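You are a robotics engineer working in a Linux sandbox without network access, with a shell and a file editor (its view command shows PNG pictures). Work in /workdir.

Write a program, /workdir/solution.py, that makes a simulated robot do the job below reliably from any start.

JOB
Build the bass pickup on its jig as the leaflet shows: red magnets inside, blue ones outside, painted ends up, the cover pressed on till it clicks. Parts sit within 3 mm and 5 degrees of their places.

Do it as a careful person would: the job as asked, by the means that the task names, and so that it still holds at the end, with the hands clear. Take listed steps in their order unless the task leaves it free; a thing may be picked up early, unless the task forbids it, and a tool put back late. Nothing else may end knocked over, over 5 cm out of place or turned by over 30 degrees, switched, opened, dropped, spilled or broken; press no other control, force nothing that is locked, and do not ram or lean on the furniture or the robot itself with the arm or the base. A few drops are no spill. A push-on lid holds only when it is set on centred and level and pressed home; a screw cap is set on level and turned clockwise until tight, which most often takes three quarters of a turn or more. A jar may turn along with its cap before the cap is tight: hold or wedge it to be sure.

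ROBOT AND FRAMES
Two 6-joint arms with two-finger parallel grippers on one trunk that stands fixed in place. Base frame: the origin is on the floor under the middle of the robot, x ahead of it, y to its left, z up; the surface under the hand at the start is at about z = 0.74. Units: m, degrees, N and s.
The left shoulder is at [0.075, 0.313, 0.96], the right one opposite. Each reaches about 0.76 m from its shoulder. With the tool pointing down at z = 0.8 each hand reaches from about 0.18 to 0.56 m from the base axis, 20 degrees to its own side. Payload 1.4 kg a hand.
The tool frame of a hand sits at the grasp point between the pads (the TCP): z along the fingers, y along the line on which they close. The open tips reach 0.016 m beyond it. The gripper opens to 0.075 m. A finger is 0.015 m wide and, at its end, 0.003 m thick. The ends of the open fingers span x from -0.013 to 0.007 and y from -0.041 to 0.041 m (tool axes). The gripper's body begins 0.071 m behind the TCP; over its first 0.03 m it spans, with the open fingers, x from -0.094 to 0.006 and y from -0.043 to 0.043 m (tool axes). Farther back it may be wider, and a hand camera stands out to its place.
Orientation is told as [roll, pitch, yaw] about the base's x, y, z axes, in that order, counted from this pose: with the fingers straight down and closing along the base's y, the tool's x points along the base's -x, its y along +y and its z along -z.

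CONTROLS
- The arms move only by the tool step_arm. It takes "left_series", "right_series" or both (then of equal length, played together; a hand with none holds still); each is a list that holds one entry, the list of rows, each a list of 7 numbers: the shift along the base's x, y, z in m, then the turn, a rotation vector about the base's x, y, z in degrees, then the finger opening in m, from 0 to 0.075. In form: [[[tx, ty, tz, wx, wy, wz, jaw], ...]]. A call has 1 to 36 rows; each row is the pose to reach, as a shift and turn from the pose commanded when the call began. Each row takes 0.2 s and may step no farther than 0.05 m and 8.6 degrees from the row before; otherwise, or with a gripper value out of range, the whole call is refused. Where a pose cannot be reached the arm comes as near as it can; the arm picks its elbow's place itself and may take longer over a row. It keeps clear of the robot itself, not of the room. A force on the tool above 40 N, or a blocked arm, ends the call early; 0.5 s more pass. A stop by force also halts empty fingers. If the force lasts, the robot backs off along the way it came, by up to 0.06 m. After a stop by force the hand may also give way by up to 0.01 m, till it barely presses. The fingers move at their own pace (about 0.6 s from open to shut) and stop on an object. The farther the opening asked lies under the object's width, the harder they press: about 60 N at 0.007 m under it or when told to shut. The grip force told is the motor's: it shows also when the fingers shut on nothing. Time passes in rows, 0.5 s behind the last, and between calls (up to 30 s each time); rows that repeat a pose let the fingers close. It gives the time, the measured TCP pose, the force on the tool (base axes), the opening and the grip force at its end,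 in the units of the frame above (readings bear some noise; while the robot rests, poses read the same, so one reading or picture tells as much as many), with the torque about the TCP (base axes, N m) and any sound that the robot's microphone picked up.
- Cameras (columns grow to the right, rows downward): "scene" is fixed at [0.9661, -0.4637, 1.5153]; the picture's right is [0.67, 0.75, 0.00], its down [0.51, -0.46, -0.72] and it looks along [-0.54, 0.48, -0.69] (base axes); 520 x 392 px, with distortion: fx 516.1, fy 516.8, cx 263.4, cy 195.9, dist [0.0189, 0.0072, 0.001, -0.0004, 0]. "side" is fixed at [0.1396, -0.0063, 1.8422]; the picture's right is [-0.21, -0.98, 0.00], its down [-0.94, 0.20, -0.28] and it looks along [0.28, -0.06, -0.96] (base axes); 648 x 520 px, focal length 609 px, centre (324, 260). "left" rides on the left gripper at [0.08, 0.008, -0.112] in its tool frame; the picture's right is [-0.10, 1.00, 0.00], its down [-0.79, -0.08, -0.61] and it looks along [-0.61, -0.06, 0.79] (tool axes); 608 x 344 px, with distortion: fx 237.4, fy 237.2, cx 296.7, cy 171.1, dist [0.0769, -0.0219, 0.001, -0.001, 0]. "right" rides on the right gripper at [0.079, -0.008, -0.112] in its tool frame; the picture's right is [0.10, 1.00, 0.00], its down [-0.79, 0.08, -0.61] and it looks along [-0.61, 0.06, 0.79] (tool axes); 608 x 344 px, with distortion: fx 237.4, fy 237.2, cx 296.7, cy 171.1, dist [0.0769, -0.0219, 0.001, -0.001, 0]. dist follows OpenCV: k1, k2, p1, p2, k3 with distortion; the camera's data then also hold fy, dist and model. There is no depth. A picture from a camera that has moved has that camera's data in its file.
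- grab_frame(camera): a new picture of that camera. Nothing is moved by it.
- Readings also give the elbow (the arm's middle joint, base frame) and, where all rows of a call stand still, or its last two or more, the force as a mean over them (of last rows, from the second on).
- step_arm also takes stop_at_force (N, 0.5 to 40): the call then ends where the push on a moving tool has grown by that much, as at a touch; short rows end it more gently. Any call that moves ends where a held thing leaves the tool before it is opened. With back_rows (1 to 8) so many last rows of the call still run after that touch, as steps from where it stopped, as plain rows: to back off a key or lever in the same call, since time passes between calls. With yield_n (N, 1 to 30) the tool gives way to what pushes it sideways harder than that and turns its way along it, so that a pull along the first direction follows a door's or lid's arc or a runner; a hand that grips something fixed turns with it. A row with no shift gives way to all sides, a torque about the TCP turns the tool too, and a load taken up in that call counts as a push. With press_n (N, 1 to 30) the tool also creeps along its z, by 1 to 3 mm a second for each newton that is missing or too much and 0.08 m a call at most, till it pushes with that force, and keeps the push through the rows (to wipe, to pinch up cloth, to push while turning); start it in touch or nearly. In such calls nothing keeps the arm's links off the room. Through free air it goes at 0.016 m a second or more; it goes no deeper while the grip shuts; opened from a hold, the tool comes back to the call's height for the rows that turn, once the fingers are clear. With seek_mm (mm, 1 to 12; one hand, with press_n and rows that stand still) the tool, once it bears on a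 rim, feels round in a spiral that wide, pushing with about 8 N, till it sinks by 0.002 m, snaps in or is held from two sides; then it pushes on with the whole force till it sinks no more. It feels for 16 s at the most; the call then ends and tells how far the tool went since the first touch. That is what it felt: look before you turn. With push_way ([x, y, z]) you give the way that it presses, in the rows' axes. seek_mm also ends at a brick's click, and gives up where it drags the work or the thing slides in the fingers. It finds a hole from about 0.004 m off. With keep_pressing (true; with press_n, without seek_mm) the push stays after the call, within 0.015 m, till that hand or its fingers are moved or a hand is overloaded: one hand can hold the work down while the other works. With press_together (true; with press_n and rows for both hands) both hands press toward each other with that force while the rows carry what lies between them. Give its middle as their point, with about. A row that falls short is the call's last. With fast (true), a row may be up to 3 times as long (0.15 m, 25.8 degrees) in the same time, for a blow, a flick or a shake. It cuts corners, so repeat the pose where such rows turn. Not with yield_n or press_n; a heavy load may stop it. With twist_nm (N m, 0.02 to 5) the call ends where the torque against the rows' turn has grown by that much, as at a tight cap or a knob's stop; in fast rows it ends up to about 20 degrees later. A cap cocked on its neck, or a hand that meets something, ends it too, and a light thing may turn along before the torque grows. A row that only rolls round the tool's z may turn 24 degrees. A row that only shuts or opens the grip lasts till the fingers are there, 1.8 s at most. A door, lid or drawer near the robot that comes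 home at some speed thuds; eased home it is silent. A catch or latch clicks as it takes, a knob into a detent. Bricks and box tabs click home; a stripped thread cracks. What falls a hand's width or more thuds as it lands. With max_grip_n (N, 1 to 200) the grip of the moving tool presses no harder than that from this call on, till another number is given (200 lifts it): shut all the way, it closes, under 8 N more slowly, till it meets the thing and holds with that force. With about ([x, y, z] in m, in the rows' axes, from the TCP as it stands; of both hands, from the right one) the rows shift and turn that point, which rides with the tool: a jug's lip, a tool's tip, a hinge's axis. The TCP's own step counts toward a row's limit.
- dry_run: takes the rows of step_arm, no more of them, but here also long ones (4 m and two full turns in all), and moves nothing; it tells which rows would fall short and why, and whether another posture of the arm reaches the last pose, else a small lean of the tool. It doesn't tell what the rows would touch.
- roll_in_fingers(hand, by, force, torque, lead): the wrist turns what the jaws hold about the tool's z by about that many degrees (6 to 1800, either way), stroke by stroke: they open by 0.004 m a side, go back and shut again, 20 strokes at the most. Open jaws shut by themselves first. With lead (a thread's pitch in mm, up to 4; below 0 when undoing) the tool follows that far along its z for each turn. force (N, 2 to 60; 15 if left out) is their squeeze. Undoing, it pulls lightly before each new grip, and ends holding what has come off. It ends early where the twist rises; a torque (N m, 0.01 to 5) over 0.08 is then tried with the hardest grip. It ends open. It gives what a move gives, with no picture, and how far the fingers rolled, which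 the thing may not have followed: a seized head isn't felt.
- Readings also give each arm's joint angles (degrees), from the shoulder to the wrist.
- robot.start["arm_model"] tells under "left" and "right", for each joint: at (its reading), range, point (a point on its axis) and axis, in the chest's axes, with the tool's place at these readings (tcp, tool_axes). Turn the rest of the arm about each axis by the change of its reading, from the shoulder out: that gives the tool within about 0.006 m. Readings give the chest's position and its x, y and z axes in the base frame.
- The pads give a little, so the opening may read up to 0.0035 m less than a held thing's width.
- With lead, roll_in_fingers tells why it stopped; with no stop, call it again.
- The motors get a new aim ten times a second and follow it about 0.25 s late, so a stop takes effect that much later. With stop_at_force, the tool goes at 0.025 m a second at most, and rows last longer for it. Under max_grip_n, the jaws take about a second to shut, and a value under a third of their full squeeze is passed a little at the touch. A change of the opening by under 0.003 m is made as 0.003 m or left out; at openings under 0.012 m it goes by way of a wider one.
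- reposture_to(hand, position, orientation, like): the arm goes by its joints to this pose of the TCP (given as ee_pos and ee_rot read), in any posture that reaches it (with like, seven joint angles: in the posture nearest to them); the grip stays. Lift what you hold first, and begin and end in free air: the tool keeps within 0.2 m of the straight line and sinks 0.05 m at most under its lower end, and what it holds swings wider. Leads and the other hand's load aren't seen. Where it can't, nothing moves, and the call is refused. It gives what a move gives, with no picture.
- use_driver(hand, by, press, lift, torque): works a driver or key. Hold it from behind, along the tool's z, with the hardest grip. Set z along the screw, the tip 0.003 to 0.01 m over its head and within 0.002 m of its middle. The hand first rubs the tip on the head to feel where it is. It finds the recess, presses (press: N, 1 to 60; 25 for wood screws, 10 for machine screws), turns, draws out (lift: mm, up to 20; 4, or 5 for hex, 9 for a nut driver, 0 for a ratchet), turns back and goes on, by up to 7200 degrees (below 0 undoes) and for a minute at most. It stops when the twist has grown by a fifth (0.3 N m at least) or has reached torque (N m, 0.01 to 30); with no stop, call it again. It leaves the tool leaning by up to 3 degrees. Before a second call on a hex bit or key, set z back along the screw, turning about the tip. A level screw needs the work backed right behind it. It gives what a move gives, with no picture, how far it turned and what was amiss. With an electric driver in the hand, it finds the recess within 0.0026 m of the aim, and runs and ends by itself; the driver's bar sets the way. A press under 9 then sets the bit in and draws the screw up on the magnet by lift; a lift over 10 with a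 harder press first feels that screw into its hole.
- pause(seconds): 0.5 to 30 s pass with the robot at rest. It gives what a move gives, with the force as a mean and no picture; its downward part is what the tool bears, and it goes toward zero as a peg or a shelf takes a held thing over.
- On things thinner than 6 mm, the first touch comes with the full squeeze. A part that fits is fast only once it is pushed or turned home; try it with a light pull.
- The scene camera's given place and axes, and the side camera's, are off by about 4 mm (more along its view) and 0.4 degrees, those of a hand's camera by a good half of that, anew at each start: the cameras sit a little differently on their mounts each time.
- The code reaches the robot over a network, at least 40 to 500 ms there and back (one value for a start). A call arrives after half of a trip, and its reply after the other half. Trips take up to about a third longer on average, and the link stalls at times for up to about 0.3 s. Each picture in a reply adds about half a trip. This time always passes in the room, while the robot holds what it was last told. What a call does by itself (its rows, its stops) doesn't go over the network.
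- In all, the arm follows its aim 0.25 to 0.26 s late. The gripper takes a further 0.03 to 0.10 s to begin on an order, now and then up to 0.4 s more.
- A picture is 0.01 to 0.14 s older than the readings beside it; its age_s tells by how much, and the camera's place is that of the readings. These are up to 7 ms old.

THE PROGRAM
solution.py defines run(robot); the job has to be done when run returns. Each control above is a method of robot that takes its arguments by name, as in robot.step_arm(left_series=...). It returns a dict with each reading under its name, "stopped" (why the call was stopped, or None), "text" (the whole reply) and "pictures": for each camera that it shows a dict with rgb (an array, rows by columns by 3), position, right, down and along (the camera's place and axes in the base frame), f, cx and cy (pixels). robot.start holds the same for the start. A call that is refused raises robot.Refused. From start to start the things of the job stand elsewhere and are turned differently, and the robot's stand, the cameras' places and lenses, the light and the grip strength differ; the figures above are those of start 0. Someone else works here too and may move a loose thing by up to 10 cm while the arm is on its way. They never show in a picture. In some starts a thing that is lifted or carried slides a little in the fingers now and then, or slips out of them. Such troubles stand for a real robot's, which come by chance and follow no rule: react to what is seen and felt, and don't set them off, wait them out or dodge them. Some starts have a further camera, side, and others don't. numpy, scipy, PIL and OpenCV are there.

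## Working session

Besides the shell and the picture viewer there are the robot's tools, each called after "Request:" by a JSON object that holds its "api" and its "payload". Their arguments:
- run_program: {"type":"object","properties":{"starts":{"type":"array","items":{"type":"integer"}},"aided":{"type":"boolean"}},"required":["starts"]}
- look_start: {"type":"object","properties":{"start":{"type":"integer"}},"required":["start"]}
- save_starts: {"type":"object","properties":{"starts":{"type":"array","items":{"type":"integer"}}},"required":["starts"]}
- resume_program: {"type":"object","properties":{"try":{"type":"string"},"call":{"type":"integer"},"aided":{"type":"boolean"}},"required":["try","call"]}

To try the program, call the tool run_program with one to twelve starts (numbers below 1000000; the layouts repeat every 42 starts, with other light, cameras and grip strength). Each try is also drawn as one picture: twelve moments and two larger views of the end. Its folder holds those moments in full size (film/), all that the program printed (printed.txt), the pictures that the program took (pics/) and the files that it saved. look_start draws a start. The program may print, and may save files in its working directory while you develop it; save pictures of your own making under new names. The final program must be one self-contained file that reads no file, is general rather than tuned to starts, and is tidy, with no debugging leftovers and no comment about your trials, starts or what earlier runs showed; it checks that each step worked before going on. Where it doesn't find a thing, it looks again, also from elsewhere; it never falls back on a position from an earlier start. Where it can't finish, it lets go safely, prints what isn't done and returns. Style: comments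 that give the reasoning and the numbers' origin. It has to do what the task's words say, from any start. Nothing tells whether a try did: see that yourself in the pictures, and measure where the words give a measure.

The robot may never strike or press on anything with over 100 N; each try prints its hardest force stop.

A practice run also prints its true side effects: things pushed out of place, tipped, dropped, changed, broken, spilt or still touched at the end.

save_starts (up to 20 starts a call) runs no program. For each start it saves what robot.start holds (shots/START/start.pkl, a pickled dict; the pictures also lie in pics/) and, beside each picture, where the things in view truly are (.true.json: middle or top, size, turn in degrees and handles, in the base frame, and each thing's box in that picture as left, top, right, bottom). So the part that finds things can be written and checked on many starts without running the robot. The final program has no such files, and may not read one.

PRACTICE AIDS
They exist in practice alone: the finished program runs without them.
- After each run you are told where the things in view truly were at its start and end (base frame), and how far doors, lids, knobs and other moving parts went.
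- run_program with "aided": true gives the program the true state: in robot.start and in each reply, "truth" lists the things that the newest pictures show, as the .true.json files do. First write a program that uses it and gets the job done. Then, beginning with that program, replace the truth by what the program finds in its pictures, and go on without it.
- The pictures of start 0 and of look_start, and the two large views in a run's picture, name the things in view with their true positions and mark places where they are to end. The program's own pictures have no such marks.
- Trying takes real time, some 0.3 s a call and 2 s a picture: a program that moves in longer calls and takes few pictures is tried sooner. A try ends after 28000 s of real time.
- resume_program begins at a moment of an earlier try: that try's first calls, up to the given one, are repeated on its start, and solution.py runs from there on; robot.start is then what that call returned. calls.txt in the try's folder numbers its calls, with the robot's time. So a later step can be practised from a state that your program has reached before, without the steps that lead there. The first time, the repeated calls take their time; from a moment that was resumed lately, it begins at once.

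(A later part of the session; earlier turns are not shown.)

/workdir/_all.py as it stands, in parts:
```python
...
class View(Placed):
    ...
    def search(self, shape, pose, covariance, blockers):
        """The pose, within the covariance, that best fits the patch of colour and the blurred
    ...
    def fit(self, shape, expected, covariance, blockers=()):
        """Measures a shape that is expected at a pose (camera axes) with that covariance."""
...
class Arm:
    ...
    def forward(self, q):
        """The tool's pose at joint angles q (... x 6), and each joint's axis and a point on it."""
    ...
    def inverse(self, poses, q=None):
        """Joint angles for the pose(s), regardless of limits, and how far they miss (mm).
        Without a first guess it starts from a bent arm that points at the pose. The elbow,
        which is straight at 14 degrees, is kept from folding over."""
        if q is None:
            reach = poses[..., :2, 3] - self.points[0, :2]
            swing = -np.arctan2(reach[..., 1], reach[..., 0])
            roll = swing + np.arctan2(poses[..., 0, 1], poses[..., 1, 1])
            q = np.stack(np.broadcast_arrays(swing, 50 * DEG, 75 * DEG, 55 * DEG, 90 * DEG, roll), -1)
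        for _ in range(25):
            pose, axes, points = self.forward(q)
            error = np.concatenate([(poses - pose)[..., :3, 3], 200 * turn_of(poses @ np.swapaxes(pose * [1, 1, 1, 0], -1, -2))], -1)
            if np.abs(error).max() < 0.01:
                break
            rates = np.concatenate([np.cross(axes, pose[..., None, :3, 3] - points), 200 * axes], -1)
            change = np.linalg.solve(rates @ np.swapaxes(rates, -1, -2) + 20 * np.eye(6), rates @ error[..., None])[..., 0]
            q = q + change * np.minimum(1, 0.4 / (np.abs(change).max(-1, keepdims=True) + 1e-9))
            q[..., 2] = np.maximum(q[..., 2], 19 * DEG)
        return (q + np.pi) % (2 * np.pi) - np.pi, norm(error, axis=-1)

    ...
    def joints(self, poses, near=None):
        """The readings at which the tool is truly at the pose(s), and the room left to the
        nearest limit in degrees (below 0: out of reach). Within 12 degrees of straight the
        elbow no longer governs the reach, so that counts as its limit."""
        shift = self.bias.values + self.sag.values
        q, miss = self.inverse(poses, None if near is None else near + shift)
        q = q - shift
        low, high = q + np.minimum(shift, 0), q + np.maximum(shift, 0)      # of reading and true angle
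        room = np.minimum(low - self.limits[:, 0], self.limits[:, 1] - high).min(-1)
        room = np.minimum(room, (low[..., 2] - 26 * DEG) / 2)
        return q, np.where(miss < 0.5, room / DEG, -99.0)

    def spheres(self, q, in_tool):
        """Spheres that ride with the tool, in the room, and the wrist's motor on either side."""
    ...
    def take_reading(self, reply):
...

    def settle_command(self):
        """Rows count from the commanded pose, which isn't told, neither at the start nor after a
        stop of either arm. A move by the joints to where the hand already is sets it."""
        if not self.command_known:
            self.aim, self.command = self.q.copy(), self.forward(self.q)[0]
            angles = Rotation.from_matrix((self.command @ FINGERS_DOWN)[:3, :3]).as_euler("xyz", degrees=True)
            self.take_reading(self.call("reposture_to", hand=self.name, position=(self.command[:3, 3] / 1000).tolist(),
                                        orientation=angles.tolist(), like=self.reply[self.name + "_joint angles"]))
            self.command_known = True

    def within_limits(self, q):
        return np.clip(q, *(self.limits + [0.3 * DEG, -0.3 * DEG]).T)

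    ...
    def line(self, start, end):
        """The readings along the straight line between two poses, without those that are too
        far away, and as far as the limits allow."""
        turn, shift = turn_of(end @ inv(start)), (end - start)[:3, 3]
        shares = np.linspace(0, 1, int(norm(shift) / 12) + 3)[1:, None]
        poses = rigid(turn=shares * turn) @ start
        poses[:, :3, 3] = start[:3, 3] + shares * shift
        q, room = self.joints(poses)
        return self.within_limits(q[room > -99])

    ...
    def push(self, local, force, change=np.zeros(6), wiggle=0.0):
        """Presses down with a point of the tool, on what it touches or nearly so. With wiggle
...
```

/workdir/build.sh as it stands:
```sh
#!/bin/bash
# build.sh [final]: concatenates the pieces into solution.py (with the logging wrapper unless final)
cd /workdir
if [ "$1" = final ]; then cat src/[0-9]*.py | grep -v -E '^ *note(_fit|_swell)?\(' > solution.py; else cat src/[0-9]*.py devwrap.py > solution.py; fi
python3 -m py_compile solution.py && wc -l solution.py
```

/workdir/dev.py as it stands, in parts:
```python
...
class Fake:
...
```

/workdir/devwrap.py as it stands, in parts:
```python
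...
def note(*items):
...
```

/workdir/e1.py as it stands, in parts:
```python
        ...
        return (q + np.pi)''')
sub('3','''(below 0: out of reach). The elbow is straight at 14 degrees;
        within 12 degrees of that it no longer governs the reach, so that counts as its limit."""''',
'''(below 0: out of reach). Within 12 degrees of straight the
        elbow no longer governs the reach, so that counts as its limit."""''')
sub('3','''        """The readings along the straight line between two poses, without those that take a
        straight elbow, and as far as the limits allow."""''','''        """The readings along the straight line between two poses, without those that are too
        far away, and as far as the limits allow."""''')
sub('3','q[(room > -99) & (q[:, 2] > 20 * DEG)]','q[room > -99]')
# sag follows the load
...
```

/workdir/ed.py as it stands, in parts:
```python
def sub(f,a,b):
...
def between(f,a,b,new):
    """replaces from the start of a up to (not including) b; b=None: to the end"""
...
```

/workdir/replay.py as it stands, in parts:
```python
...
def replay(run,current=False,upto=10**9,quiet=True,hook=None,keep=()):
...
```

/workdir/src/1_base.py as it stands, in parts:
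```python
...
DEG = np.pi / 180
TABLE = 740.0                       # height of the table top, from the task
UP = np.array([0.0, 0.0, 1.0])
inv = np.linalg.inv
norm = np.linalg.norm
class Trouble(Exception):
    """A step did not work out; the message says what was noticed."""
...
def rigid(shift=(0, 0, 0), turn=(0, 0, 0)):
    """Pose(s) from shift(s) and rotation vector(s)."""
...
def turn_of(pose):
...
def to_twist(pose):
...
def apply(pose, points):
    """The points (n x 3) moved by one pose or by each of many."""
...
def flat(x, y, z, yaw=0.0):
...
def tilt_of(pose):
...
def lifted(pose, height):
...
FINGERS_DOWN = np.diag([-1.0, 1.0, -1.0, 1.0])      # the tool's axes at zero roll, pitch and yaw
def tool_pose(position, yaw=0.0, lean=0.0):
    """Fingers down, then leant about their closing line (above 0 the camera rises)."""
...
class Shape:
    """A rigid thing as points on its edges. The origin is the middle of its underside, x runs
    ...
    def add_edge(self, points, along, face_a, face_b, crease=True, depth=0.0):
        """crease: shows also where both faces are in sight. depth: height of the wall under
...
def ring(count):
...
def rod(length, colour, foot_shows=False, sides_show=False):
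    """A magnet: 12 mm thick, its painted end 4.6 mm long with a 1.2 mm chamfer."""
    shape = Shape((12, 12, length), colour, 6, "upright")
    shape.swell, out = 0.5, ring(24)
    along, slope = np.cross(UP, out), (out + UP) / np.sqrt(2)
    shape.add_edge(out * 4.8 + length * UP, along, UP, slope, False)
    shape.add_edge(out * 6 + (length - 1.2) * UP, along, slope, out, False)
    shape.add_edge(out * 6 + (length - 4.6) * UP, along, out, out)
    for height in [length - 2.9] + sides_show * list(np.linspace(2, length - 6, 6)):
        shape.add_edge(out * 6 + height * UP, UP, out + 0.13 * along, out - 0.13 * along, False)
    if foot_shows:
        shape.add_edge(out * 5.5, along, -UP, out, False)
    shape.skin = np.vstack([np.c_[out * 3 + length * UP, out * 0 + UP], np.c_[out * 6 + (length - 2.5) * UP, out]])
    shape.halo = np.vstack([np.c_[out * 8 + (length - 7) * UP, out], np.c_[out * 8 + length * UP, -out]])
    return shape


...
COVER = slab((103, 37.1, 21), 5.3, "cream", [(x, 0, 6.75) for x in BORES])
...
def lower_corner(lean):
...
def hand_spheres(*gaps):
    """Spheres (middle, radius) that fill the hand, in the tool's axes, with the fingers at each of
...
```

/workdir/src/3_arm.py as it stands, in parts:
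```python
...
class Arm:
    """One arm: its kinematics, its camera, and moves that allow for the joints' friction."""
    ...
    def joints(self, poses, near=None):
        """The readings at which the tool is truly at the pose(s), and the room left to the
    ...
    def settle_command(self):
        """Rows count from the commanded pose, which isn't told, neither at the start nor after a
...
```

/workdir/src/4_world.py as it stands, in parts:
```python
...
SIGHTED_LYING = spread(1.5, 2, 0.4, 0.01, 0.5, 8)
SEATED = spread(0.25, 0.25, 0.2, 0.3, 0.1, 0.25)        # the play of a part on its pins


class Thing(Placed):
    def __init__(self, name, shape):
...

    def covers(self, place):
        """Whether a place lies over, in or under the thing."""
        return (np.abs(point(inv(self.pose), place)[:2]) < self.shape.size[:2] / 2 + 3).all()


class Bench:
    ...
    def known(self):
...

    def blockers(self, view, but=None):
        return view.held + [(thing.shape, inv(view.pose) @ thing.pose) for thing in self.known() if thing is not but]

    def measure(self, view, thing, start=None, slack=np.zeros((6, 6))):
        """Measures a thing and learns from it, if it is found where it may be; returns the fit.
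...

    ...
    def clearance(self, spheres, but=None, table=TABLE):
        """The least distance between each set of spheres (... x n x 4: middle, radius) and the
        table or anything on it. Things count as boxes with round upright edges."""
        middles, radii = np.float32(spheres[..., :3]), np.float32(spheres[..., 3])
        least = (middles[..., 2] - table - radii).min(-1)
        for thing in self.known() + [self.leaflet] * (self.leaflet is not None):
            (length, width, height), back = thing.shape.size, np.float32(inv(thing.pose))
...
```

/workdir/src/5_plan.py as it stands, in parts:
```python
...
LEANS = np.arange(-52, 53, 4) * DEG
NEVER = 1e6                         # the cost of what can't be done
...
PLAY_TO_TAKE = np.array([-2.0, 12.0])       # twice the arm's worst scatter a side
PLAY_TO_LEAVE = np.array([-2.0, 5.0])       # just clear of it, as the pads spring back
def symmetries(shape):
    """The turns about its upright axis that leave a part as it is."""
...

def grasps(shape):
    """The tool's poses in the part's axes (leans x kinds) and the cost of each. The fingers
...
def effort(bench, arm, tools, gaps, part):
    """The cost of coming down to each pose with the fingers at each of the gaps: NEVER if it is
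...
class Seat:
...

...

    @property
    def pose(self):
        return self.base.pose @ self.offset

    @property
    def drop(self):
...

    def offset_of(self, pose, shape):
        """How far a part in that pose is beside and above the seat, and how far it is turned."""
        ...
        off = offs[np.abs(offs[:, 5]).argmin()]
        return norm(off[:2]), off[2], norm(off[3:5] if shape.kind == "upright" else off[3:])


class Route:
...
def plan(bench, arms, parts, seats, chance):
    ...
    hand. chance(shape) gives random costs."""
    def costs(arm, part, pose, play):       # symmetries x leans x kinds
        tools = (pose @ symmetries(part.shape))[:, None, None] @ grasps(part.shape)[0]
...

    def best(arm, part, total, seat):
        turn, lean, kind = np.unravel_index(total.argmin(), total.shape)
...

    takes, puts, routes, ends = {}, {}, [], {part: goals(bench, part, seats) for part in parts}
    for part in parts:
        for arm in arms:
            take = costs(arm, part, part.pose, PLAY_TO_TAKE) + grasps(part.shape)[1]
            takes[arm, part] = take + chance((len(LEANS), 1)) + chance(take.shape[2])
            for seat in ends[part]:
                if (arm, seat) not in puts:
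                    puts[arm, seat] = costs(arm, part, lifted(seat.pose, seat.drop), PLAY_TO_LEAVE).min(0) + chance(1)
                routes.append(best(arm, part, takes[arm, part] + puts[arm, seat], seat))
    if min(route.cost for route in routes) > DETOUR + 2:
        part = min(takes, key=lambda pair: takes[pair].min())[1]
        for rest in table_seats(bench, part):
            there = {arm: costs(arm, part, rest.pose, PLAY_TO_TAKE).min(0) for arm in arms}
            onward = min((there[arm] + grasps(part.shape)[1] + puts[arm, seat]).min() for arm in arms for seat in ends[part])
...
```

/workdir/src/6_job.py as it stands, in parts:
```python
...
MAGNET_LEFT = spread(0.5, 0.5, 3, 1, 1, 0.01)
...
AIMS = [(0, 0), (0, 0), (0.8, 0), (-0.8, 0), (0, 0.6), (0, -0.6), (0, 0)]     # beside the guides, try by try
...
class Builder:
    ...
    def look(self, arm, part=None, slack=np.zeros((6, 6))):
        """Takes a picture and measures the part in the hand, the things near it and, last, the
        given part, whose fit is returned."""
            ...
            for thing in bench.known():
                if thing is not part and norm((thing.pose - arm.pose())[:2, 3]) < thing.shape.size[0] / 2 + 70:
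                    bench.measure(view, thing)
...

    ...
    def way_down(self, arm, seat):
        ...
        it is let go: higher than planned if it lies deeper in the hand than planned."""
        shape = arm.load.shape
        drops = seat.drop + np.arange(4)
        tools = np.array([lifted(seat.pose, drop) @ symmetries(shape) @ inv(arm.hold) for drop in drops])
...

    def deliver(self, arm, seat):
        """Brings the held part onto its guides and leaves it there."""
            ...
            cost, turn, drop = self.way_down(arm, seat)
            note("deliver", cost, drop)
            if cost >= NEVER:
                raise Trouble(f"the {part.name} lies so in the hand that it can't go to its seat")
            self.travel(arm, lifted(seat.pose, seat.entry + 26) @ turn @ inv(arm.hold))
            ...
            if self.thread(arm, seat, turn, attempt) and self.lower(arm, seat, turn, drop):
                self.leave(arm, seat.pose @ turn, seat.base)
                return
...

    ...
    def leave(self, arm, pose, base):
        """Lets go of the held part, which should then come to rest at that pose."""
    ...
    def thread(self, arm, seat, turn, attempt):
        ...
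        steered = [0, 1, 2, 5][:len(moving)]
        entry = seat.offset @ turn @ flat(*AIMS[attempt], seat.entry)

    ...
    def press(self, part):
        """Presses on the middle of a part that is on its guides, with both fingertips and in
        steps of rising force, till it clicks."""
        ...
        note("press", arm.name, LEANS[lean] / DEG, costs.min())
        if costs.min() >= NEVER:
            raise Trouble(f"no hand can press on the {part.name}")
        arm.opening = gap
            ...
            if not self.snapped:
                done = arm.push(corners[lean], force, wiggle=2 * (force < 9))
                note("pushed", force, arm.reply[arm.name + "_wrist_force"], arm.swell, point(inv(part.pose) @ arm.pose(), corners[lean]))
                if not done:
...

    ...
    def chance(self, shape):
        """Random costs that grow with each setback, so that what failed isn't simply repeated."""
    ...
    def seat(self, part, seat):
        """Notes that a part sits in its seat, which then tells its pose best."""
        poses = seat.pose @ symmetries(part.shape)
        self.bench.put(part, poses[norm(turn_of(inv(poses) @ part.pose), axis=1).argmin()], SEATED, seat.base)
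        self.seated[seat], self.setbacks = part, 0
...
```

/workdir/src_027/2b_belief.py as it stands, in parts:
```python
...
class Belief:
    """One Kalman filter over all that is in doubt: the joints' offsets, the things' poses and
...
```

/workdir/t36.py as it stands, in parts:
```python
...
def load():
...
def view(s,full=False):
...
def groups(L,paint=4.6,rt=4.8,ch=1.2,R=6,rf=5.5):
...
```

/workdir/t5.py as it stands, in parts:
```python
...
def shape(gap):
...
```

```bash
cd /workdir && cat > t40.py <<'E'
"""collects the inspection pictures of magnets"""
from replay import replay
import numpy as np,cv2,sys,pickle
run=sys.argv[1];S=[];cur={}
def hook(g):
    B=g['Builder'];inv=g['inv'];om=g['Bench'].measure;oi=B.inspect
    def ins(self,part):
        cur['part']=part
        try:oi(self,part)
        finally:cur['part']=None
    B.inspect=ins
    def m(self,v,thing,start=None,slack=np.zeros((6,6))):
        if cur.get('part') and thing.shape.kind=='upright' and self.jig.pose is not None and self.jig.covers(thing.pose[:3,3]) and self.plates[2] not in g['builder'].seated.values():
            seat=min(g['builder'].steps['magnets'],key=lambda s:np.linalg.norm((s.pose-thing.pose)[:2,3]))
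            S.append(dict(image=cv2.imencode('.png',v.image.astype(np.uint8))[1],focal=v.focal,centre=v.centre,dist=v.distortion,clear=cv2.imencode('.png',v.clear.astype(np.uint8))[1],wood=v.wood,
              call=v.call,colour=thing.shape.colour,E=inv(v.pose)@seat.pose,bl=[(s.size,p) for s,p in self.blockers(v,thing)]))
        return om(self,v,thing,start,slack)
    g['Bench'].measure=m
g=replay(run,hook=hook,upto=int(sys.argv[2]))
pickle.dump(S,open(f'v/ins_{run}.pkl','wb'));print(run,len(S))
E
(timeout 400 python3 t40.py 028_start46 280 & timeout 400 python3 t40.py 028_start62 350; wait)
cat > t41.py <<'E'
from t36 import *
def model(L,col,crease,swell=.5):
    m=rod(L,col);G=groups(L,4.6);m.swell=swell
    E=[G[k].edges for k in ['top','chamfer','paint','side']]
    if crease:
        out=ring(24);s=Shape((12,12,L),None)
        s.add_edge(out*crease+L*UP,np.cross(UP,out),out-.45*UP,out-.45*UP);E.append(s.edges)
    m.edges=np.vstack(E);return m
S=sum((pickle.load(open(f,'rb')) for f in sorted(glob.glob('v/ins_*.pkl'))),[]);V=[view(s) for s in S]
for crease in(0,3.95,4.4):
  for up in (0,5):
    o=[]
    for s,v in zip(S,V):
        L=26 if s['colour']=='red' else 23
        f=v.fit(model(L,s['colour'],crease),lifted(np.eye(4),0)@s['E']@flat(0,0,-up),MAGNET_LEFT,[(Shape(z,None),p) for z,p in s['bl']])
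        o.append(f"{s['colour'][0]}{(inv(s['E'])@f.pose)[2,3]:.1f}/{f.edges:.1f}")
    print(crease,up,*o)
E
timeout 170 python3 t41.py
```

```text
028_start46 14
028_start62 9
0 0 b-0.2/0.9 b-0.2/0.7 r3.2/0.8 b-0.2/0.9 r3.1/0.7 b-0.3/0.9 r-0.1/0.9 b-0.2/0.9 r0.3/0.9 r-0.0/0.9 b-0.5/1.0 r2.4/0.6 r3.3/0.7 b-1.1/0.9 r-0.6/0.9 b2.0/0.8 b-0.4/1.0 r-0.9/0.8 r-0.6/1.0 b-0.3/0.9 r0.4/0.9 r1.8/0.6 b0.0/0.9
0 5 b-0.5/0.9 b-0.4/0.7 r2.9/0.8 b-0.5/0.9 r2.8/0.7 b-0.6/0.9 r2.6/0.7 b-0.4/0.9 r2.5/0.7 r2.2/0.7 b-0.8/1.0 r-10.2/0.7 r-8.0/0.7 b-1.4/0.9 r-7.4/0.7 b-4.3/0.7 b-4.4/0.7 r-1.1/0.8 r-0.7/0.9 b-0.5/0.9 r3.6/0.7 r1.6/0.6 b-4.1/0.7
3.95 0 b-0.3/0.9 b0.0/0.8 r-0.4/0.9 b-0.1/0.9 r-0.1/1.0 b-0.2/0.9 r-0.1/0.9 b-0.2/0.9 r0.1/1.0 r-0.1/0.9 b-0.5/0.9 r-0.2/1.0 r-0.4/0.9 b-1.1/0.9 r-0.8/0.9 b-3.9/0.8 b-0.5/0.9 r-0.9/0.8 r-0.6/0.8 b-0.4/0.8 r0.3/0.9 r-0.7/0.7 b-0.0/0.9
3.95 5 b-0.5/0.9 b-0.3/0.8 r-0.7/0.9 b-0.4/0.9 r-0.4/1.0 b-0.5/0.9 r-0.4/0.9 b-0.4/0.9 r-0.2/1.0 r-0.4/1.0 b-0.8/0.9 r-0.5/1.0 r-0.7/0.9 b-1.4/0.9 r-0.9/0.8 b-4.0/0.8 b-4.2/0.7 r-1.1/0.8 r-0.8/0.8 b-0.6/0.8 r0.1/0.8 r-0.8/0.7 b-0.3/0.8
4.4 0 b-0.3/0.9 b-0.2/0.8 r-0.5/0.9 b-0.3/0.9 r-0.2/1.0 b-0.3/0.9 r-0.3/0.9 b-0.2/0.9 r0.1/1.0 r-0.2/0.9 b-0.5/0.9 r-0.3/0.9 r-0.4/0.9 b-1.2/0.9 r-0.7/0.9 b-3.4/0.8 b-0.4/0.9 r-0.9/0.8 r-0.6/0.8 b-0.3/0.8 r0.4/0.9 r-0.6/0.7 b-0.0/0.8
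4.4 5 b-0.6/0.9 b-0.5/0.8 r-0.8/0.9 b-0.5/0.9 r-0.5/1.0 b-0.6/0.9 r-0.6/0.9 b-0.5/0.9 r-0.2/1.0 r-0.5/0.9 b-0.8/0.9 r-0.5/0.9 r-0.8/0.9 b-1.5/0.9 r-0.9/0.9 b-3.8/0.8 b-3.9/0.7 r-1.1/0.8 r-0.8/0.8 b-0.5/0.8 r0.2/0.9 r-0.8/0.7 b-0.2/0.8
```

```bash
cd /workdir && cat src/1_base.py src/2_view.py src/2b_belief.py src/3_arm.py > solution.py && cat >> solution.py <<'E'

def note_swell(*a): pass
def run(robot):
    import pickle
    out=[]
    arm=Arm(robot,"left",Belief());arm.settle_command()
    for y in (-60,0,80,160,260,400):
        for z in (760,840):
            for yaw,lean in ((0,-44),(0,-20),(0,0),(0,30),(60,-30),(-60,-30),(-90,0),(-90,30),(90,0),(90,30)):
                xs=np.arange(420,70,-10.)
                P=np.array([tool_pose((x,y,z),yaw*DEG,lean*DEG) for x in xs])
                q,room=arm.joints(P)
                if room[0]<0: continue
                rows=np.c_[(P-arm.command)[:,:3,3]/1000,turn_of(P@inv(arm.command))/DEG,np.full(len(P),.05)]
                try: t=robot.dry_run(left_series=[rows.tolist()])["text"]
                except robot.Refused as e: t="REF "+str(e)
                out.append((y,z,yaw,lean,xs,q,room,t))
    pickle.dump(out,open("probe.pkl","wb"));print(len(out),out[0][-1][:600])
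E
```

```text
(no output)
```

Request:
{"api": "run_program", "payload": {"starts": [0]}}

```text
start 0: the program ran to its end; ended at 40 s after 90 calls; force stops 0; side effects: none; picture: runs/029_start0/film.png
truly, at the start (base frame, m): brass baseplate middle [0.513, 0.285, 0.764], turned 5.0 degrees; copper coil middle [0.511, -0.306, 0.759], turned -106.0 degrees; short magnet middle [0.524, -0.116, 0.752], turned -8.0 degrees; tall magnet middle [0.49, -0.149, 0.758], turned -90.0 degrees; tall magnet middle [0.473, -0.11, 0.753], turned 113.0 degrees; short magnet middle [0.43, -0.296, 0.752], turned -108.0 degrees; top plate middle [0.519, 0.213, 0.759], turned 5.0 degrees; pickup cover middle [0.484, 0.14, 0.76], turned -23.0 degrees; yellow patch plug middle [0.51, -0.385, 0.747], turned -85.0 degrees; red patch lead middle [0.53, 0.509, 0.743]; red patch plug middle [0.51, 0.385, 0.747], turned -178.0 degrees; yellow patch lead middle [0.53, -0.509, 0.743]; yellow patch plug middle [0.55, -0.385, 0.747], turned 2.0 degrees; red patch plug middle [0.55, 0.385, 0.747], turned -178.0 degrees; blue patch plug middle [0.59, -0.385, 0.747], turned 2.0 degrees; green patch lead middle [0.61, 0.509, 0.743]
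truly, at the end (base frame, m): brass baseplate middle [0.513, 0.285, 0.764], turned 5.0 degrees; copper coil middle [0.511, -0.306, 0.759], turned -106.0 degrees; short magnet middle [0.524, -0.116, 0.752], turned -8.0 degrees; tall magnet middle [0.49, -0.149, 0.758], turned -90.0 degrees; tall magnet middle [0.473, -0.11, 0.753], turned 113.0 degrees; short magnet middle [0.43, -0.296, 0.752], turned -108.0 degrees; top plate middle [0.519, 0.213, 0.759], turned 5.0 degrees; pickup cover middle [0.484, 0.14, 0.76], turned -23.0 degrees; yellow patch plug middle [0.51, -0.385, 0.747], turned -85.0 degrees; red patch lead middle [0.53, 0.509, 0.743]; red patch plug middle [0.51, 0.385, 0.747], turned -178.0 degrees; yellow patch lead middle [0.53, -0.509, 0.743]; yellow patch plug middle [0.55, -0.385, 0.747], turned 2.0 degrees; red patch plug middle [0.55, 0.385, 0.747], turned -178.0 degrees; blue patch plug middle [0.59, -0.385, 0.747], turned 2.0 degrees; green patch lead middle [0.61, 0.509, 0.743]
89 left hand would fall short: row 12, 13, 14, 15, 16, 17, 18, 19, 20, 21, 22, 23, 24, 25, 26, 27, 28, 29, 30, 31, 32, 33, 34, 35 (row 12: the arm would meet the robot's body; short by 0.01 m and 0.0 degrees; no clear posture reaches the last pose from here)
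```

```bash
cd /workdir && cat > t42.py <<'E'
from dev import *
import re
O=pickle.load(open('runs/029_start0/probe.pkl','rb'));arm=Arm(Fake(pickle.load(open('shots/0/start.pkl','rb'))),'left',Belief())
for y,z,yaw,lean,xs,q,room,t in O:
    m=re.search(r"row (\d+): the arm would meet",t)
    if not m:continue
    k=int(m[1])-1
    if k<1:continue
    S=arm.spheres(q[k],hand_spheres(50));i=(S[:,0]-S[:,3]).argmin();P=arm.forward(q[k])[2]
    print(y,z,yaw,lean,'x',xs[k],'sphere',S[i].round().astype(int),'front',round(S[i,0]-S[i,3]),'elbow',P[2].round().astype(int),'wrist',P[3].round().astype(int),'room',round(room[k]))
E
python3 t42.py | sed -E 's/  +/ /g' | awk 'NR%2==1 || $1>=160'
```

```text
-60 760 0 -44 x 310.0 sphere [162 -68 774 28] front 134 elbow [ 141 125 1160] wrist [214 -35 979] room 41
-60 760 -60 -30 x 230.0 sphere [153 58 809 28] front 125 elbow [ 126 157 1186] wrist [192 13 990] room 49
-60 840 0 -20 x 170.0 sphere [ 40 -68 913 28] front 12 elbow [ 95 166 1196] wrist [ 153 -53 1085] room 39
0 760 0 -44 x 310.0 sphere [162 -8 774 28] front 134 elbow [ 139 157 1181] wrist [211 27 977] room 49
0 760 0 0 x 160.0 sphere [ 63 -8 873 28] front 35 elbow [ 129 156 1184] wrist [ 204 0 1000] room 46
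0 760 -90 0 x 220.0 sphere [193 15 926 36] front 157 elbow [ 139 130 1164] wrist [ 220 -44 1000] room 39
0 840 0 -20 x 170.0 sphere [ 40 -8 913 28] front 12 elbow [ 87 214 1214] wrist [ 152 8 1085] room 47
0 840 -60 -30 x 210.0 sphere [133 118 889 28] front 105 elbow [ 83 253 1222] wrist [ 171 72 1070] room 41
80 760 0 -44 x 310.0 sphere [162 72 774 28] front 134 elbow [ 137 198 1201] wrist [204 110 974] room 31
80 760 0 0 x 160.0 sphere [ 63 72 873 28] front 35 elbow [ 124 202 1206] wrist [ 204 80 1000] room 38
80 760 -90 0 x 220.0 sphere [186 92 926 36] front 150 elbow [ 135 176 1192] wrist [ 220 36 1000] room 50
80 840 0 -44 x 310.0 sphere [162 88 854 28] front 134 elbow [ 90 260 1222] wrist [ 204 110 1054] room 36
80 840 0 0 x 160.0 sphere [ 63 88 953 28] front 35 elbow [ 90 255 1222] wrist [ 204 80 1080] room 45
80 840 -90 0 x 200.0 sphere [ 170 93 1006 36] front 134 elbow [ 100 224 1216] wrist [ 200 36 1080] room 44
160 760 0 -44 x 310.0 sphere [162 152 774 28] front 134 elbow [ 137 235 1211] wrist [192 188 970] room 16
160 760 0 -20 x 290.0 sphere [160 168 833 28] front 132 elbow [ 140 247 1213] wrist [ 256 172 1002] room 31
160 760 0 0 x 160.0 sphere [ 63 152 873 28] front 35 elbow [ 113 248 1218] wrist [ 204 160 1000] room 23
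160 760 60 -30 x 250.0 sphere [173 42 809 28] front 145 elbow [ 138 217 1207] wrist [236 112 999] room 9
160 760 -60 -30 x 230.0 sphere [160 231 896 36] front 124 elbow [ 96 275 1223] wrist [179 218 992] room 10
160 760 -90 0 x 220.0 sphere [177 165 926 36] front 141 elbow [ 128 221 1210] wrist [ 220 116 1000] room 33
160 760 -90 30 x 220.0 sphere [190 89 910 36] front 154 elbow [ 163 132 1156] wrist [237 11 948] room 41
160 760 90 30 x 220.0 sphere [156 289 877 36] front 120 elbow [ 177 286 1205] wrist [215 282 956] room 12
160 840 0 -44 x 310.0 sphere [162 168 854 28] front 134 elbow [ 52 307 1222] wrist [ 192 188 1050] room 21
160 840 0 -20 x 170.0 sphere [ 40 152 913 28] front 12 elbow [ 24 353 1210] wrist [ 146 172 1084] room 23
160 840 0 0 x 160.0 sphere [ 63 152 953 28] front 35 elbow [ 55 305 1222] wrist [ 204 160 1080] room 31
160 840 60 -30 x 210.0 sphere [133 42 889 28] front 105 elbow [ 78 275 1224] wrist [ 197 107 1078] room 0
160 840 -60 -30 x 210.0 sphere [133 278 889 28] front 105 elbow [ -10 355 1200] wrist [ 160 221 1071] room 16
160 840 -90 0 x 200.0 sphere [ 161 168 1006 36] front 125 elbow [ 74 281 1224] wrist [ 200 116 1080] room 37
160 840 -90 30 x 220.0 sphere [190 89 990 36] front 154 elbow [ 137 175 1192] wrist [ 237 11 1028] room 26
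160 840 90 30 x 220.0 sphere [156 289 957 36] front 120 elbow [ 46 301 1222] wrist [ 215 282 1036] room 16
260 760 0 -44 x 310.0 sphere [162 268 774 28] front 134 elbow [ 147 279 1214] wrist [177 272 964] room 3
260 760 0 -20 x 290.0 sphere [160 268 833 28] front 132 elbow [ 126 287 1220] wrist [ 250 265 1001] room 21
260 760 0 0 x 200.0 sphere [103 252 873 28] front 75 elbow [ 123 286 1220] wrist [ 244 260 1000] room 20
260 760 60 -30 x 250.0 sphere [169 249 923 36] front 133 elbow [ 114 274 1221] wrist [ 224 222 1000] room 19
260 760 -60 -30 x 230.0 sphere [145 299 908 36] front 109 elbow [ 77 300 1224] wrist [187 299 997] room 6
260 760 -90 0 x 220.0 sphere [162 246 926 36] front 126 elbow [ 112 273 1221] wrist [ 220 216 1000] room 19
260 760 -90 30 x 220.0 sphere [178 182 906 36] front 142 elbow [ 172 187 1184] wrist [240 119 950] room 35
260 760 90 0 x 220.0 sphere [155 302 926 36] front 119 elbow [ 102 301 1223] wrist [ 220 304 1000] room 14
260 760 90 30 x 220.0 sphere [164 353 898 36] front 128 elbow [ 180 361 1198] wrist [237 390 954] room 22
260 840 0 -44 x 320.0 sphere [172 268 854 28] front 144 elbow [ 3 313 1212] wrist [ 187 271 1044] room 12
260 840 0 -20 x 240.0 sphere [110 252 913 28] front 82 elbow [ -12 317 1206] wrist [ 200 266 1081] room 20
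260 840 0 0 x 210.0 sphere [113 252 953 28] front 85 elbow [ 50 302 1222] wrist [ 254 260 1080] room 30
260 840 60 -30 x 210.0 sphere [ 132 255 1007 36] front 96 elbow [ 5 334 1210] wrist [ 189 220 1080] room 21
260 840 -60 -30 x 210.0 sphere [125 299 988 36] front 89 elbow [ -63 301 1182] wrist [ 167 299 1077] room 14
260 840 -90 0 x 200.0 sphere [ 144 249 1006 36] front 108 elbow [ 17 326 1214] wrist [ 200 216 1080] room 24
260 840 -90 30 x 220.0 sphere [178 182 986 36] front 142 elbow [ 119 240 1216] wrist [ 240 119 1030] room 37
260 840 90 0 x 200.0 sphere [ 135 302 1006 36] front 99 elbow [ -19 297 1204] wrist [ 200 304 1080] room 20
260 840 90 30 x 220.0 sphere [164 353 978 36] front 128 elbow [ 89 315 1224] wrist [ 237 390 1034] room 25
400 760 0 -44 x 310.0 sphere [162 408 774 28] front 134 elbow [ 140 348 1214] wrist [186 376 967] room 10
400 760 0 -20 x 290.0 sphere [160 408 833 28] front 132 elbow [ 134 334 1217] wrist [ 253 390 1002] room 26
400 760 0 0 x 170.0 sphere [ 73 408 873 28] front 45 elbow [ 111 333 1221] wrist [ 214 400 1000] room 19
400 760 60 -30 x 250.0 sphere [172 341 899 36] front 136 elbow [ 101 315 1223] wrist [199 351 994] room 11
400 760 -60 -30 x 230.0 sphere [161 395 934 36] front 125 elbow [ 121 357 1216] wrist [215 446 999] room 13
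400 760 -90 0 x 220.0 sphere [159 334 926 36] front 123 elbow [ 107 316 1222] wrist [ 220 356 1000] room 9
400 760 -90 30 x 220.0 sphere [156 287 887 36] front 120 elbow [ 180 284 1204] wrist [225 278 956] room 14
400 760 90 0 x 220.0 sphere [172 400 926 36] front 136 elbow [ 123 356 1216] wrist [ 220 444 1000] room 27
400 760 90 30 x 220.0 sphere [186 473 909 36] front 150 elbow [ 166 447 1169] wrist [238 547 949] room 47
400 840 0 -44 x 320.0 sphere [172 392 854 28] front 144 elbow [ 35 286 1219] wrist [ 195 376 1047] room 17
400 840 0 -20 x 170.0 sphere [ 40 392 913 28] front 12 elbow [ -14 221 1191] wrist [ 142 387 1083] room 17
400 840 0 0 x 160.0 sphere [ 63 392 953 28] front 35 elbow [ 30 279 1218] wrist [ 204 400 1080] room 26
400 840 60 -30 x 210.0 sphere [135 336 978 36] front 99 elbow [ -44 250 1186] wrist [ 159 347 1073] room 14
400 840 -60 -30 x 210.0 sphere [133 518 889 28] front 105 elbow [ 56 295 1223] wrist [ 196 448 1079] room 8
400 840 -90 0 x 200.0 sphere [ 140 332 1006 36] front 104 elbow [ -1 275 1210] wrist [ 200 356 1080] room 6
400 840 -90 30 x 220.0 sphere [156 287 967 36] front 120 elbow [ 58 300 1223] wrist [ 225 278 1036] room 18
400 840 90 0 x 200.0 sphere [ 155 397 1006 36] front 119 elbow [ 55 295 1222] wrist [ 200 444 1080] room 31
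400 840 90 30 x 210.0 sphere [177 473 990 36] front 141 elbow [ 127 398 1205] wrist [ 228 548 1029] room 30
```

```bash
cd /workdir && cat > t43.py <<'E'
from replay import replay
import numpy as np,sys
def hook(g):
    B=g['Builder'];ot=B.travel;DEG=g['DEG'];ow=B.way_down
    def wd(self,arm,seat):
        r=ow(self,arm,seat);T=g['lifted'](seat.pose,r[2])@r[1]@g['inv'](arm.hold)
        if seat.entry:
            print('WD',g['_STATE']['calls'],r[0],r[2],'bias',((arm.bias.values+arm.sag.values)/DEG).round(1),seat.pose[:3,3].round(1))
            for h in (0,10,20,33,50):q,room=arm.joints(g['lifted'](T,h));print('  ',h,(q/DEG).round(1),room.round(1))
        return r
    B.way_down=wd
g=replay('028_start62',upto=88,hook=hook)
E
timeout 570 python3 t43.py 2>&1 | tail -6| cut -c1-200
```

```text
WD 87 5.050810738926412 3 bias [ 0.50 -0.90  1.40 -3.70 -0.60 -3.60] [577.80  41.10 761.10]
   0 [ 14.10  73.40  38.10  59.00  47.80 -68.10] 6.1
   10 [ 14.10  72.80  37.10  60.70  47.80 -68.10] 5.6
   20 [ 14.10  72.20  35.90  62.40  47.80 -68.10] 5.0
   33 [ 16.70  45.90 149.50 -71.90  50.70 -84.40] -99.0
   50 [ 18.60  34.10 147.30 -51.20  57.10 -86.10] -99.0
```

```bash
cd /workdir && cat > t44.py <<'E'
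from dev import *
import time
arm=Arm(Fake(pickle.load(open('shots/0/start.pkl','rb'))),'left',Belief())
rng=np.random.default_rng(0);N=6000
Q=np.c_[rng.uniform(-40,70,N),rng.uniform(10,100,N),np.r_[rng.uniform(21,45,N//2),rng.uniform(45,130,N//2)],rng.uniform(-10,88,N),rng.uniform(30,150,N),rng.uniform(-118,118,N)]*DEG
P=arm.forward(Q)[0];k=(P[:,2,3]>735)&(P[:,2,3]<950)&(P[:,2,2]<-.5);Q,P=Q[k],P[k];print(len(Q))
def ik(self,poses,lm,clamp,n,cap):
    reach = poses[..., :2, 3] - self.points[0, :2]
    swing = -np.arctan2(reach[..., 1], reach[..., 0])
    roll = swing + np.arctan2(poses[..., 0, 1], poses[..., 1, 1])
    q = np.stack(np.broadcast_arrays(swing, 50 * DEG, 75 * DEG, 55 * DEG, 90 * DEG, roll), -1)
    for _ in range(n):
        pose, axes, points = self.forward(q)
        error = np.concatenate([(poses - pose)[..., :3, 3], 200 * turn_of(poses @ np.swapaxes(pose * [1, 1, 1, 0], -1, -2))], -1)
        rates = np.concatenate([np.cross(axes, pose[..., None, :3, 3] - points), 200 * axes], -1)
        change = np.linalg.solve(rates @ np.swapaxes(rates, -1, -2) + (5+lm*(error**2).sum(-1))[...,None,None] * np.eye(6), rates @ error[..., None])[..., 0]
        q = q + change * np.minimum(1, cap / (np.abs(change).max(-1, keepdims=True) + 1e-9))
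        if clamp:q[...,2]=np.maximum(q[...,2],clamp*DEG)
    return (q + np.pi) % (2 * np.pi) - np.pi, norm(error, axis=-1)
for a in((0,0,25,.4),(0,19,25,.4),(.5,0,25,9),(.5,19,25,9),(2,19,25,9),(2,19,16,9),(5,19,25,9),(5,19,16,9),(5,0,25,9)):
    q,m=ik(arm,P,*a);print(a,'wrong',(np.abs(q-Q).max(1)>.5*DEG).mean().round(4),'miss',(m>.05).mean().round(4))
E
timeout 500 python3 t44.py
```

```text
1386
(0, 0, 25, 0.4) wrong 0.0462 miss 0.0
(0, 19, 25, 0.4) wrong 0.0426 miss 0.0447
(0.5, 0, 25, 9) wrong 0.0 miss 0.0
(0.5, 19, 25, 9) wrong 0.0 miss 0.0
(2, 19, 25, 9) wrong 0.0014 miss 0.0036
(2, 19, 16, 9) wrong 0.0909 miss 0.1645
(5, 19, 25, 9) wrong 0.2431 miss 0.2763
(5, 19, 16, 9) wrong 0.4899 miss 0.5505
(5, 0, 25, 9) wrong 0.2431 miss 0.2763
```

```bash
cd /workdir && cat > e3.py <<'E'
from ed import *
sub('3','''at the pose. The elbow,
        which is straight at 14 degrees, is kept from folding over."""''','''at the pose. Steps are
        damped by the error itself, lest they fold the elbow over."""''')
between('3','''            change = np.linalg.solve(rates @ np.swapaxes''','''        return (q + np.pi)''','''            damping = (5 + 0.4 * (error ** 2).sum(-1))[..., None, None] * np.eye(6)
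            q = q + np.linalg.solve(rates @ np.swapaxes(rates, -1, -2) + damping, rates @ error[..., None])[..., 0]
''')
sub('3','''(below 0: out of reach). Within 12 degrees of straight the
        elbow no longer governs the reach, so that counts as its limit."""''','''(below 0: out of reach). The elbow is straight at 14 degrees;
        within 12 degrees of that it no longer governs the reach, so that counts as its limit."""''')
sub('3','''without those that are too
        far away, and''','''without those that take a
        straight elbow, and''')
sub('3','q[room > -99]','q[(room > -99) & (q[:, 2] > 20 * DEG)]')
between('3','''    def settle_command''','''    def within_limits''','''    def settle_command(self):
        """Rows count from the commanded pose, which isn't told. At the start and after a stop of
        either arm it is near the measured one; a move by the joints to there makes it exact."""
        if not self.command_known:
            self.aim, self.command, self.command_known = self.q.copy(), self.forward(self.q)[0], True
            angles = Rotation.from_matrix((self.command @ FINGERS_DOWN)[:3, :3]).as_euler("xyz", degrees=True)
            with suppress(Trouble):         # it is refused close to the robot's body
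                self.take_reading(self.call("reposture_to", hand=self.name, position=(self.command[:3, 3] / 1000).tolist(),
                                            orientation=angles.tolist(), like=self.reply[self.name + "_joint angles"]))

''')
sub('1','import re\n','import re\nfrom contextlib import suppress\n')
# crease
sub('1','''    shape.add_edge(out * 6 + (length - 1.2) * UP''','''    shape.add_edge(out * 4.2 + length * UP, along, out - 0.45 * UP, out - 0.45 * UP)    # where, seen aslant, the shade changes
    shape.add_edge(out * 6 + (length - 1.2) * UP''')
# blockers
between('4','    def blockers(','    def measure(','''    def blockers(self, view, target=None):
        """What may hide the target from above: all but that which it lies on."""
        lowest = TABLE if target is None or target.pose is None else target.heights.min()
        return view.held + [(thing.shape, inv(view.pose) @ thing.pose) for thing in self.known()
                            if thing is not target and thing.heights.max() > lowest + 3]

''')
sub('4','''    def covers(self''','''    @property
    def heights(self):
        return apply(self.pose, self.shape.corners())[:, 2]

    def covers(self''')
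sub('6','''                if thing is not part and norm(''','''                if thing is not part and thing not in bench.magnets and norm(''')
sub('6','the part in the hand, the things near it and','the part in the hand, the plates near it and')
# the robot's stand
sub('4','''and the
        table or anything on it. Things''','''and the
        table, the robot's stand or anything on the table. Things''')
sub('4','''        least = (middles[..., 2] - table - radii).min(-1)
''','''        to_stand = norm((middles[..., ::2] - STAND_EDGE).clip(0), axis=-1)
        least = (np.minimum(middles[..., 2] - table, to_stand) - radii).min(-1)
''')
sub('4','''# the play of a part on its pins
''','''# the play of a part on its pins

STAND_EDGE = np.float32([160, 865])     # x and z up to which the robot keeps its hands off its stand
''')
# slant
sub('5','''def grasps(shape):''','''def placings(shape):
    """The ways a part may be turned as it is brought to a seat, and the cost of each. A plate's
    holes take 4 degrees of slant about its length, which gains 13 mm of reach."""
    slants = np.array([0, -4, 4] if shape.kind == "plate" else [0]) * DEG
    turns = symmetries(shape)[:, None] @ rigid(turn=np.outer(slants, (1, 0, 0)))
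    return turns.reshape(-1, 4, 4), np.tile(2.5 * (slants != 0), len(turns))


def grasps(shape):''')
between('5','    def offset_of(self','        return norm(off[:2])','''    def fitting(self, pose, shape):
        """That of the part's poses in the seat which is least turned from the given pose."""
        poses = self.pose @ symmetries(shape)
        return poses[norm(turn_of(inv(poses) @ pose), axis=1).argmin()]

    def offset_of(self, pose, shape):
        """How far a part in that pose is beside and above the seat, and how far it is turned."""
        off = to_twist(inv(self.fitting(pose, shape)) @ pose)
''')
between('5','    def costs(arm, part, pose, play)','    def best(','''    def costs(arm, part, poses, play):      # poses x leans x kinds
        return effort(bench, arm, poses[:, None, None] @ grasps(part.shape)[0], part.shape.size[1] + play, part)

''')
between('5','''    for part in parts:
        for arm in arms:''','''                routes.append(best''','''    for part in parts:
        turns, slanting = placings(part.shape)
        for arm in arms:
            take = costs(arm, part, part.pose @ symmetries(part.shape), PLAY_TO_TAKE) + grasps(part.shape)[1]
            takes[arm, part] = take + chance((len(LEANS), 1)) + chance(take.shape[2])
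            for seat in ends[part]:
                if (arm, seat) not in puts:
                    put = costs(arm, part, lifted(seat.pose, seat.drop) @ turns, PLAY_TO_LEAVE)
                    puts[arm, seat] = (put + slanting[:, None, None]).min(0) + chance(1)
''')
sub('5','costs(arm, part, rest.pose, PLAY_TO_TAKE)','costs(arm, part, rest.pose @ symmetries(part.shape), PLAY_TO_TAKE)')
between('6','''        shape = arm.load.shape
        drops =''','''    def deliver(''','''        drops, (turns, slanting) = seat.drop + np.arange(4), placings(arm.load.shape)
        tools = np.array([lifted(seat.pose, drop) @ turns @ inv(arm.hold) for drop in drops])
        costs = effort(self.bench, arm, tools, arm.load.shape.size[1] + PLAY_TO_LEAVE, None) + slanting + 1.5 * (drops[:, None] - seat.drop)
        drop, turn = np.unravel_index(costs.argmin(), costs.shape)
        return costs.min(), turns[turn], drops[drop]

''')
sub('6','self.leave(arm, seat.pose @ turn, seat.base)','self.leave(arm, seat.fitting(seat.pose @ turn, part.shape), seat.base)')
sub('6','entry = seat.offset @ turn @ flat(*AIMS[attempt], seat.entry)','entry = lifted(seat.offset, seat.entry) @ turn @ flat(*AIMS[attempt], 0)')
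sub('6','''        poses = seat.pose @ symmetries(part.shape)
        self.bench.put(part, poses[norm(turn_of(inv(poses) @ part.pose), axis=1).argmin()], SEATED, seat.base)''','''        self.bench.put(part, seat.fitting(part.pose, part.shape), SEATED, seat.base)''')
sub('6','note("deliver", cost, drop)\n            if cost','note("deliver", cost, drop, tilt_of(turn) / DEG)\n            if cost')
# press with the fingers along the cover too
between('6','''        """Presses on the middle of a part''','''        if costs.min() >= NEVER:
            raise Trouble(f"no hand can''','''        """Presses on a part that is on its guides, in steps of rising force, till it clicks. The
        fingertips go to either side of the row of magnets or, on the cover, beyond its ends."""
        bench, (_, width, height) = self.bench, part.shape.size
        corners, ways = lower_corner(LEANS), []
        for arm, (yaw, gap) in product(self.arms, [(0, max(width - 13, 0))] + [(90 * DEG, 75)] * (part.shape is COVER)):
            tools = symmetries(part.shape)[:, None] @ [tool_pose(height * UP, yaw, lean) @ rigid(-tip) for lean, tip in zip(LEANS, corners)]
            costs = effort(bench, arm, lifted(part.pose @ tools, 1), [gap], part) + (LEANS / (15 * DEG)) ** 2 + yaw + self.chance(1)
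            turn, lean = np.unravel_index(costs.argmin(), costs.shape)
            ways.append((costs.min(), arm, gap, tools[turn, lean], corners[lean]))
        cost, arm, gap, tool, corner = min(ways, key=lambda way: way[0])
        note("press", arm.name, gap, tilt_of(tool) / DEG - 180, cost)
''')
sub('6','''        if costs.min() >= NEVER:
            raise Trouble(f"no hand can''','''        if cost >= NEVER:
            raise Trouble(f"no hand can''')
sub('6','arm.push(corners[lean], force','arm.push(corner, force')
sub('6','arm.pose(), corners[lean]))','arm.pose(), corner))')
E
python3 e3.py && ./build.sh && timeout 560 python3 t26.py bas,coi,mag,top,cov 2 3 20 22 31 | cut -c1-420
```

```text
1917 solution.py
2 bra l9.8 l-0 x-10 z-2.0 REST 390,0 y90 | bra r4.8 l12 x-10 z0.4 | cop r4.7 l-40 x-10 z3.0 | blu r1.2 l24 x-2 z9.8 | red r1.5 l28 x-2 z12.5 | red r1.8 l32 x-2 z12.2 | blu r4.7 l28 x-2 z11.5 | bla l11.6 l-12 x-10 z0.4 REST 390,0 y135 | bla r5.0 l16 x-10 z0.4 | cre r5.7 l-44 x-18 z10.0
3 bra l9.8 l-36 x-18 z-2.0 | cop r6.2 l-48 x-10 z3.0 | blu r2.0 l32 x-2 z9.2 | red r2.7 l32 x-2 z12.2 | red r5.4 l36 x-3 z14.0 | blu r7.0 l4 x-0 z12.0 REST 390,0 y-0 | blu l2.0 l32 x-2 z9.2 | bla l10.2 l-36 x-18 z-2.0 | cre l6.6 l-48 x-10 z10.0
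20 bra l4.8 l12 x-10 z0.4 | cop r7.5 l-4 x-10 z3.0 REST 390,0 y45 | cop l2.4 l28 x-10 z3.0 | red l3.0 l24 x-2 z12.8 | blu r6.2 l4 x-0 z12.0 REST 390,0 y-0 | blu l1.2 l24 x-2 z9.8 | red r6.8 l4 x-0 z15.0 REST 390,0 y-0 | red l1.8 l32 x-2 z12.2 | blu r9.7 l4 x-0 z12.0 REST 390,0 y-0 | blu l4.7 l28 x-2 z11.5 | bla l7.3 l-28 x-10 z-2.0 | cre l5.2 l-40 x-10 z10.0
22 bra l2.8 l8 x-10 z-2.0 | cop r7.1 l-16 x-10 z3.0 REST 390,0 y45 | cop l1.5 l20 x-10 z3.0 | red l2.7 l32 x-2 z12.2 | red r6.1 l4 x-0 z15.0 REST 390,0 y-0 | red l1.1 l24 x-2 z12.8 | blu r5.7 l4 x-0 z12.0 REST 390,0 y-0 | blu l0.7 l20 x-2 z10.2 | blu l11.2 l-36 x3 z9.0 | bla l5.9 l-20 x-2 z-2.0 | cre l4.0 l-36 x-10 z10.0
31 bra l4.0 l12 x-10 z-2.0 | cop l16.4 l-44 x-27 z7.0 | blu r6.2 l4 x-0 z12.0 REST 390,0 y-0 | blu l1.2 l24 x-2 z9.8 | red r6.5 l4 x-0 z15.0 REST 390,0 y-0 | red l1.5 l28 x-2 z12.5 | red r6.8 l4 x-0 z15.0 REST 390,0 y-0 | red l1.8 l32 x-2 z12.2 | blu r9.6 l4 x-0 z12.0 REST 390,0 y-0 | blu l4.6 l28 x-2 z11.5 | bla l7.3 l-28 x-10 z-2.0 | cre l5.2 l-40 x-10 z10.0
```

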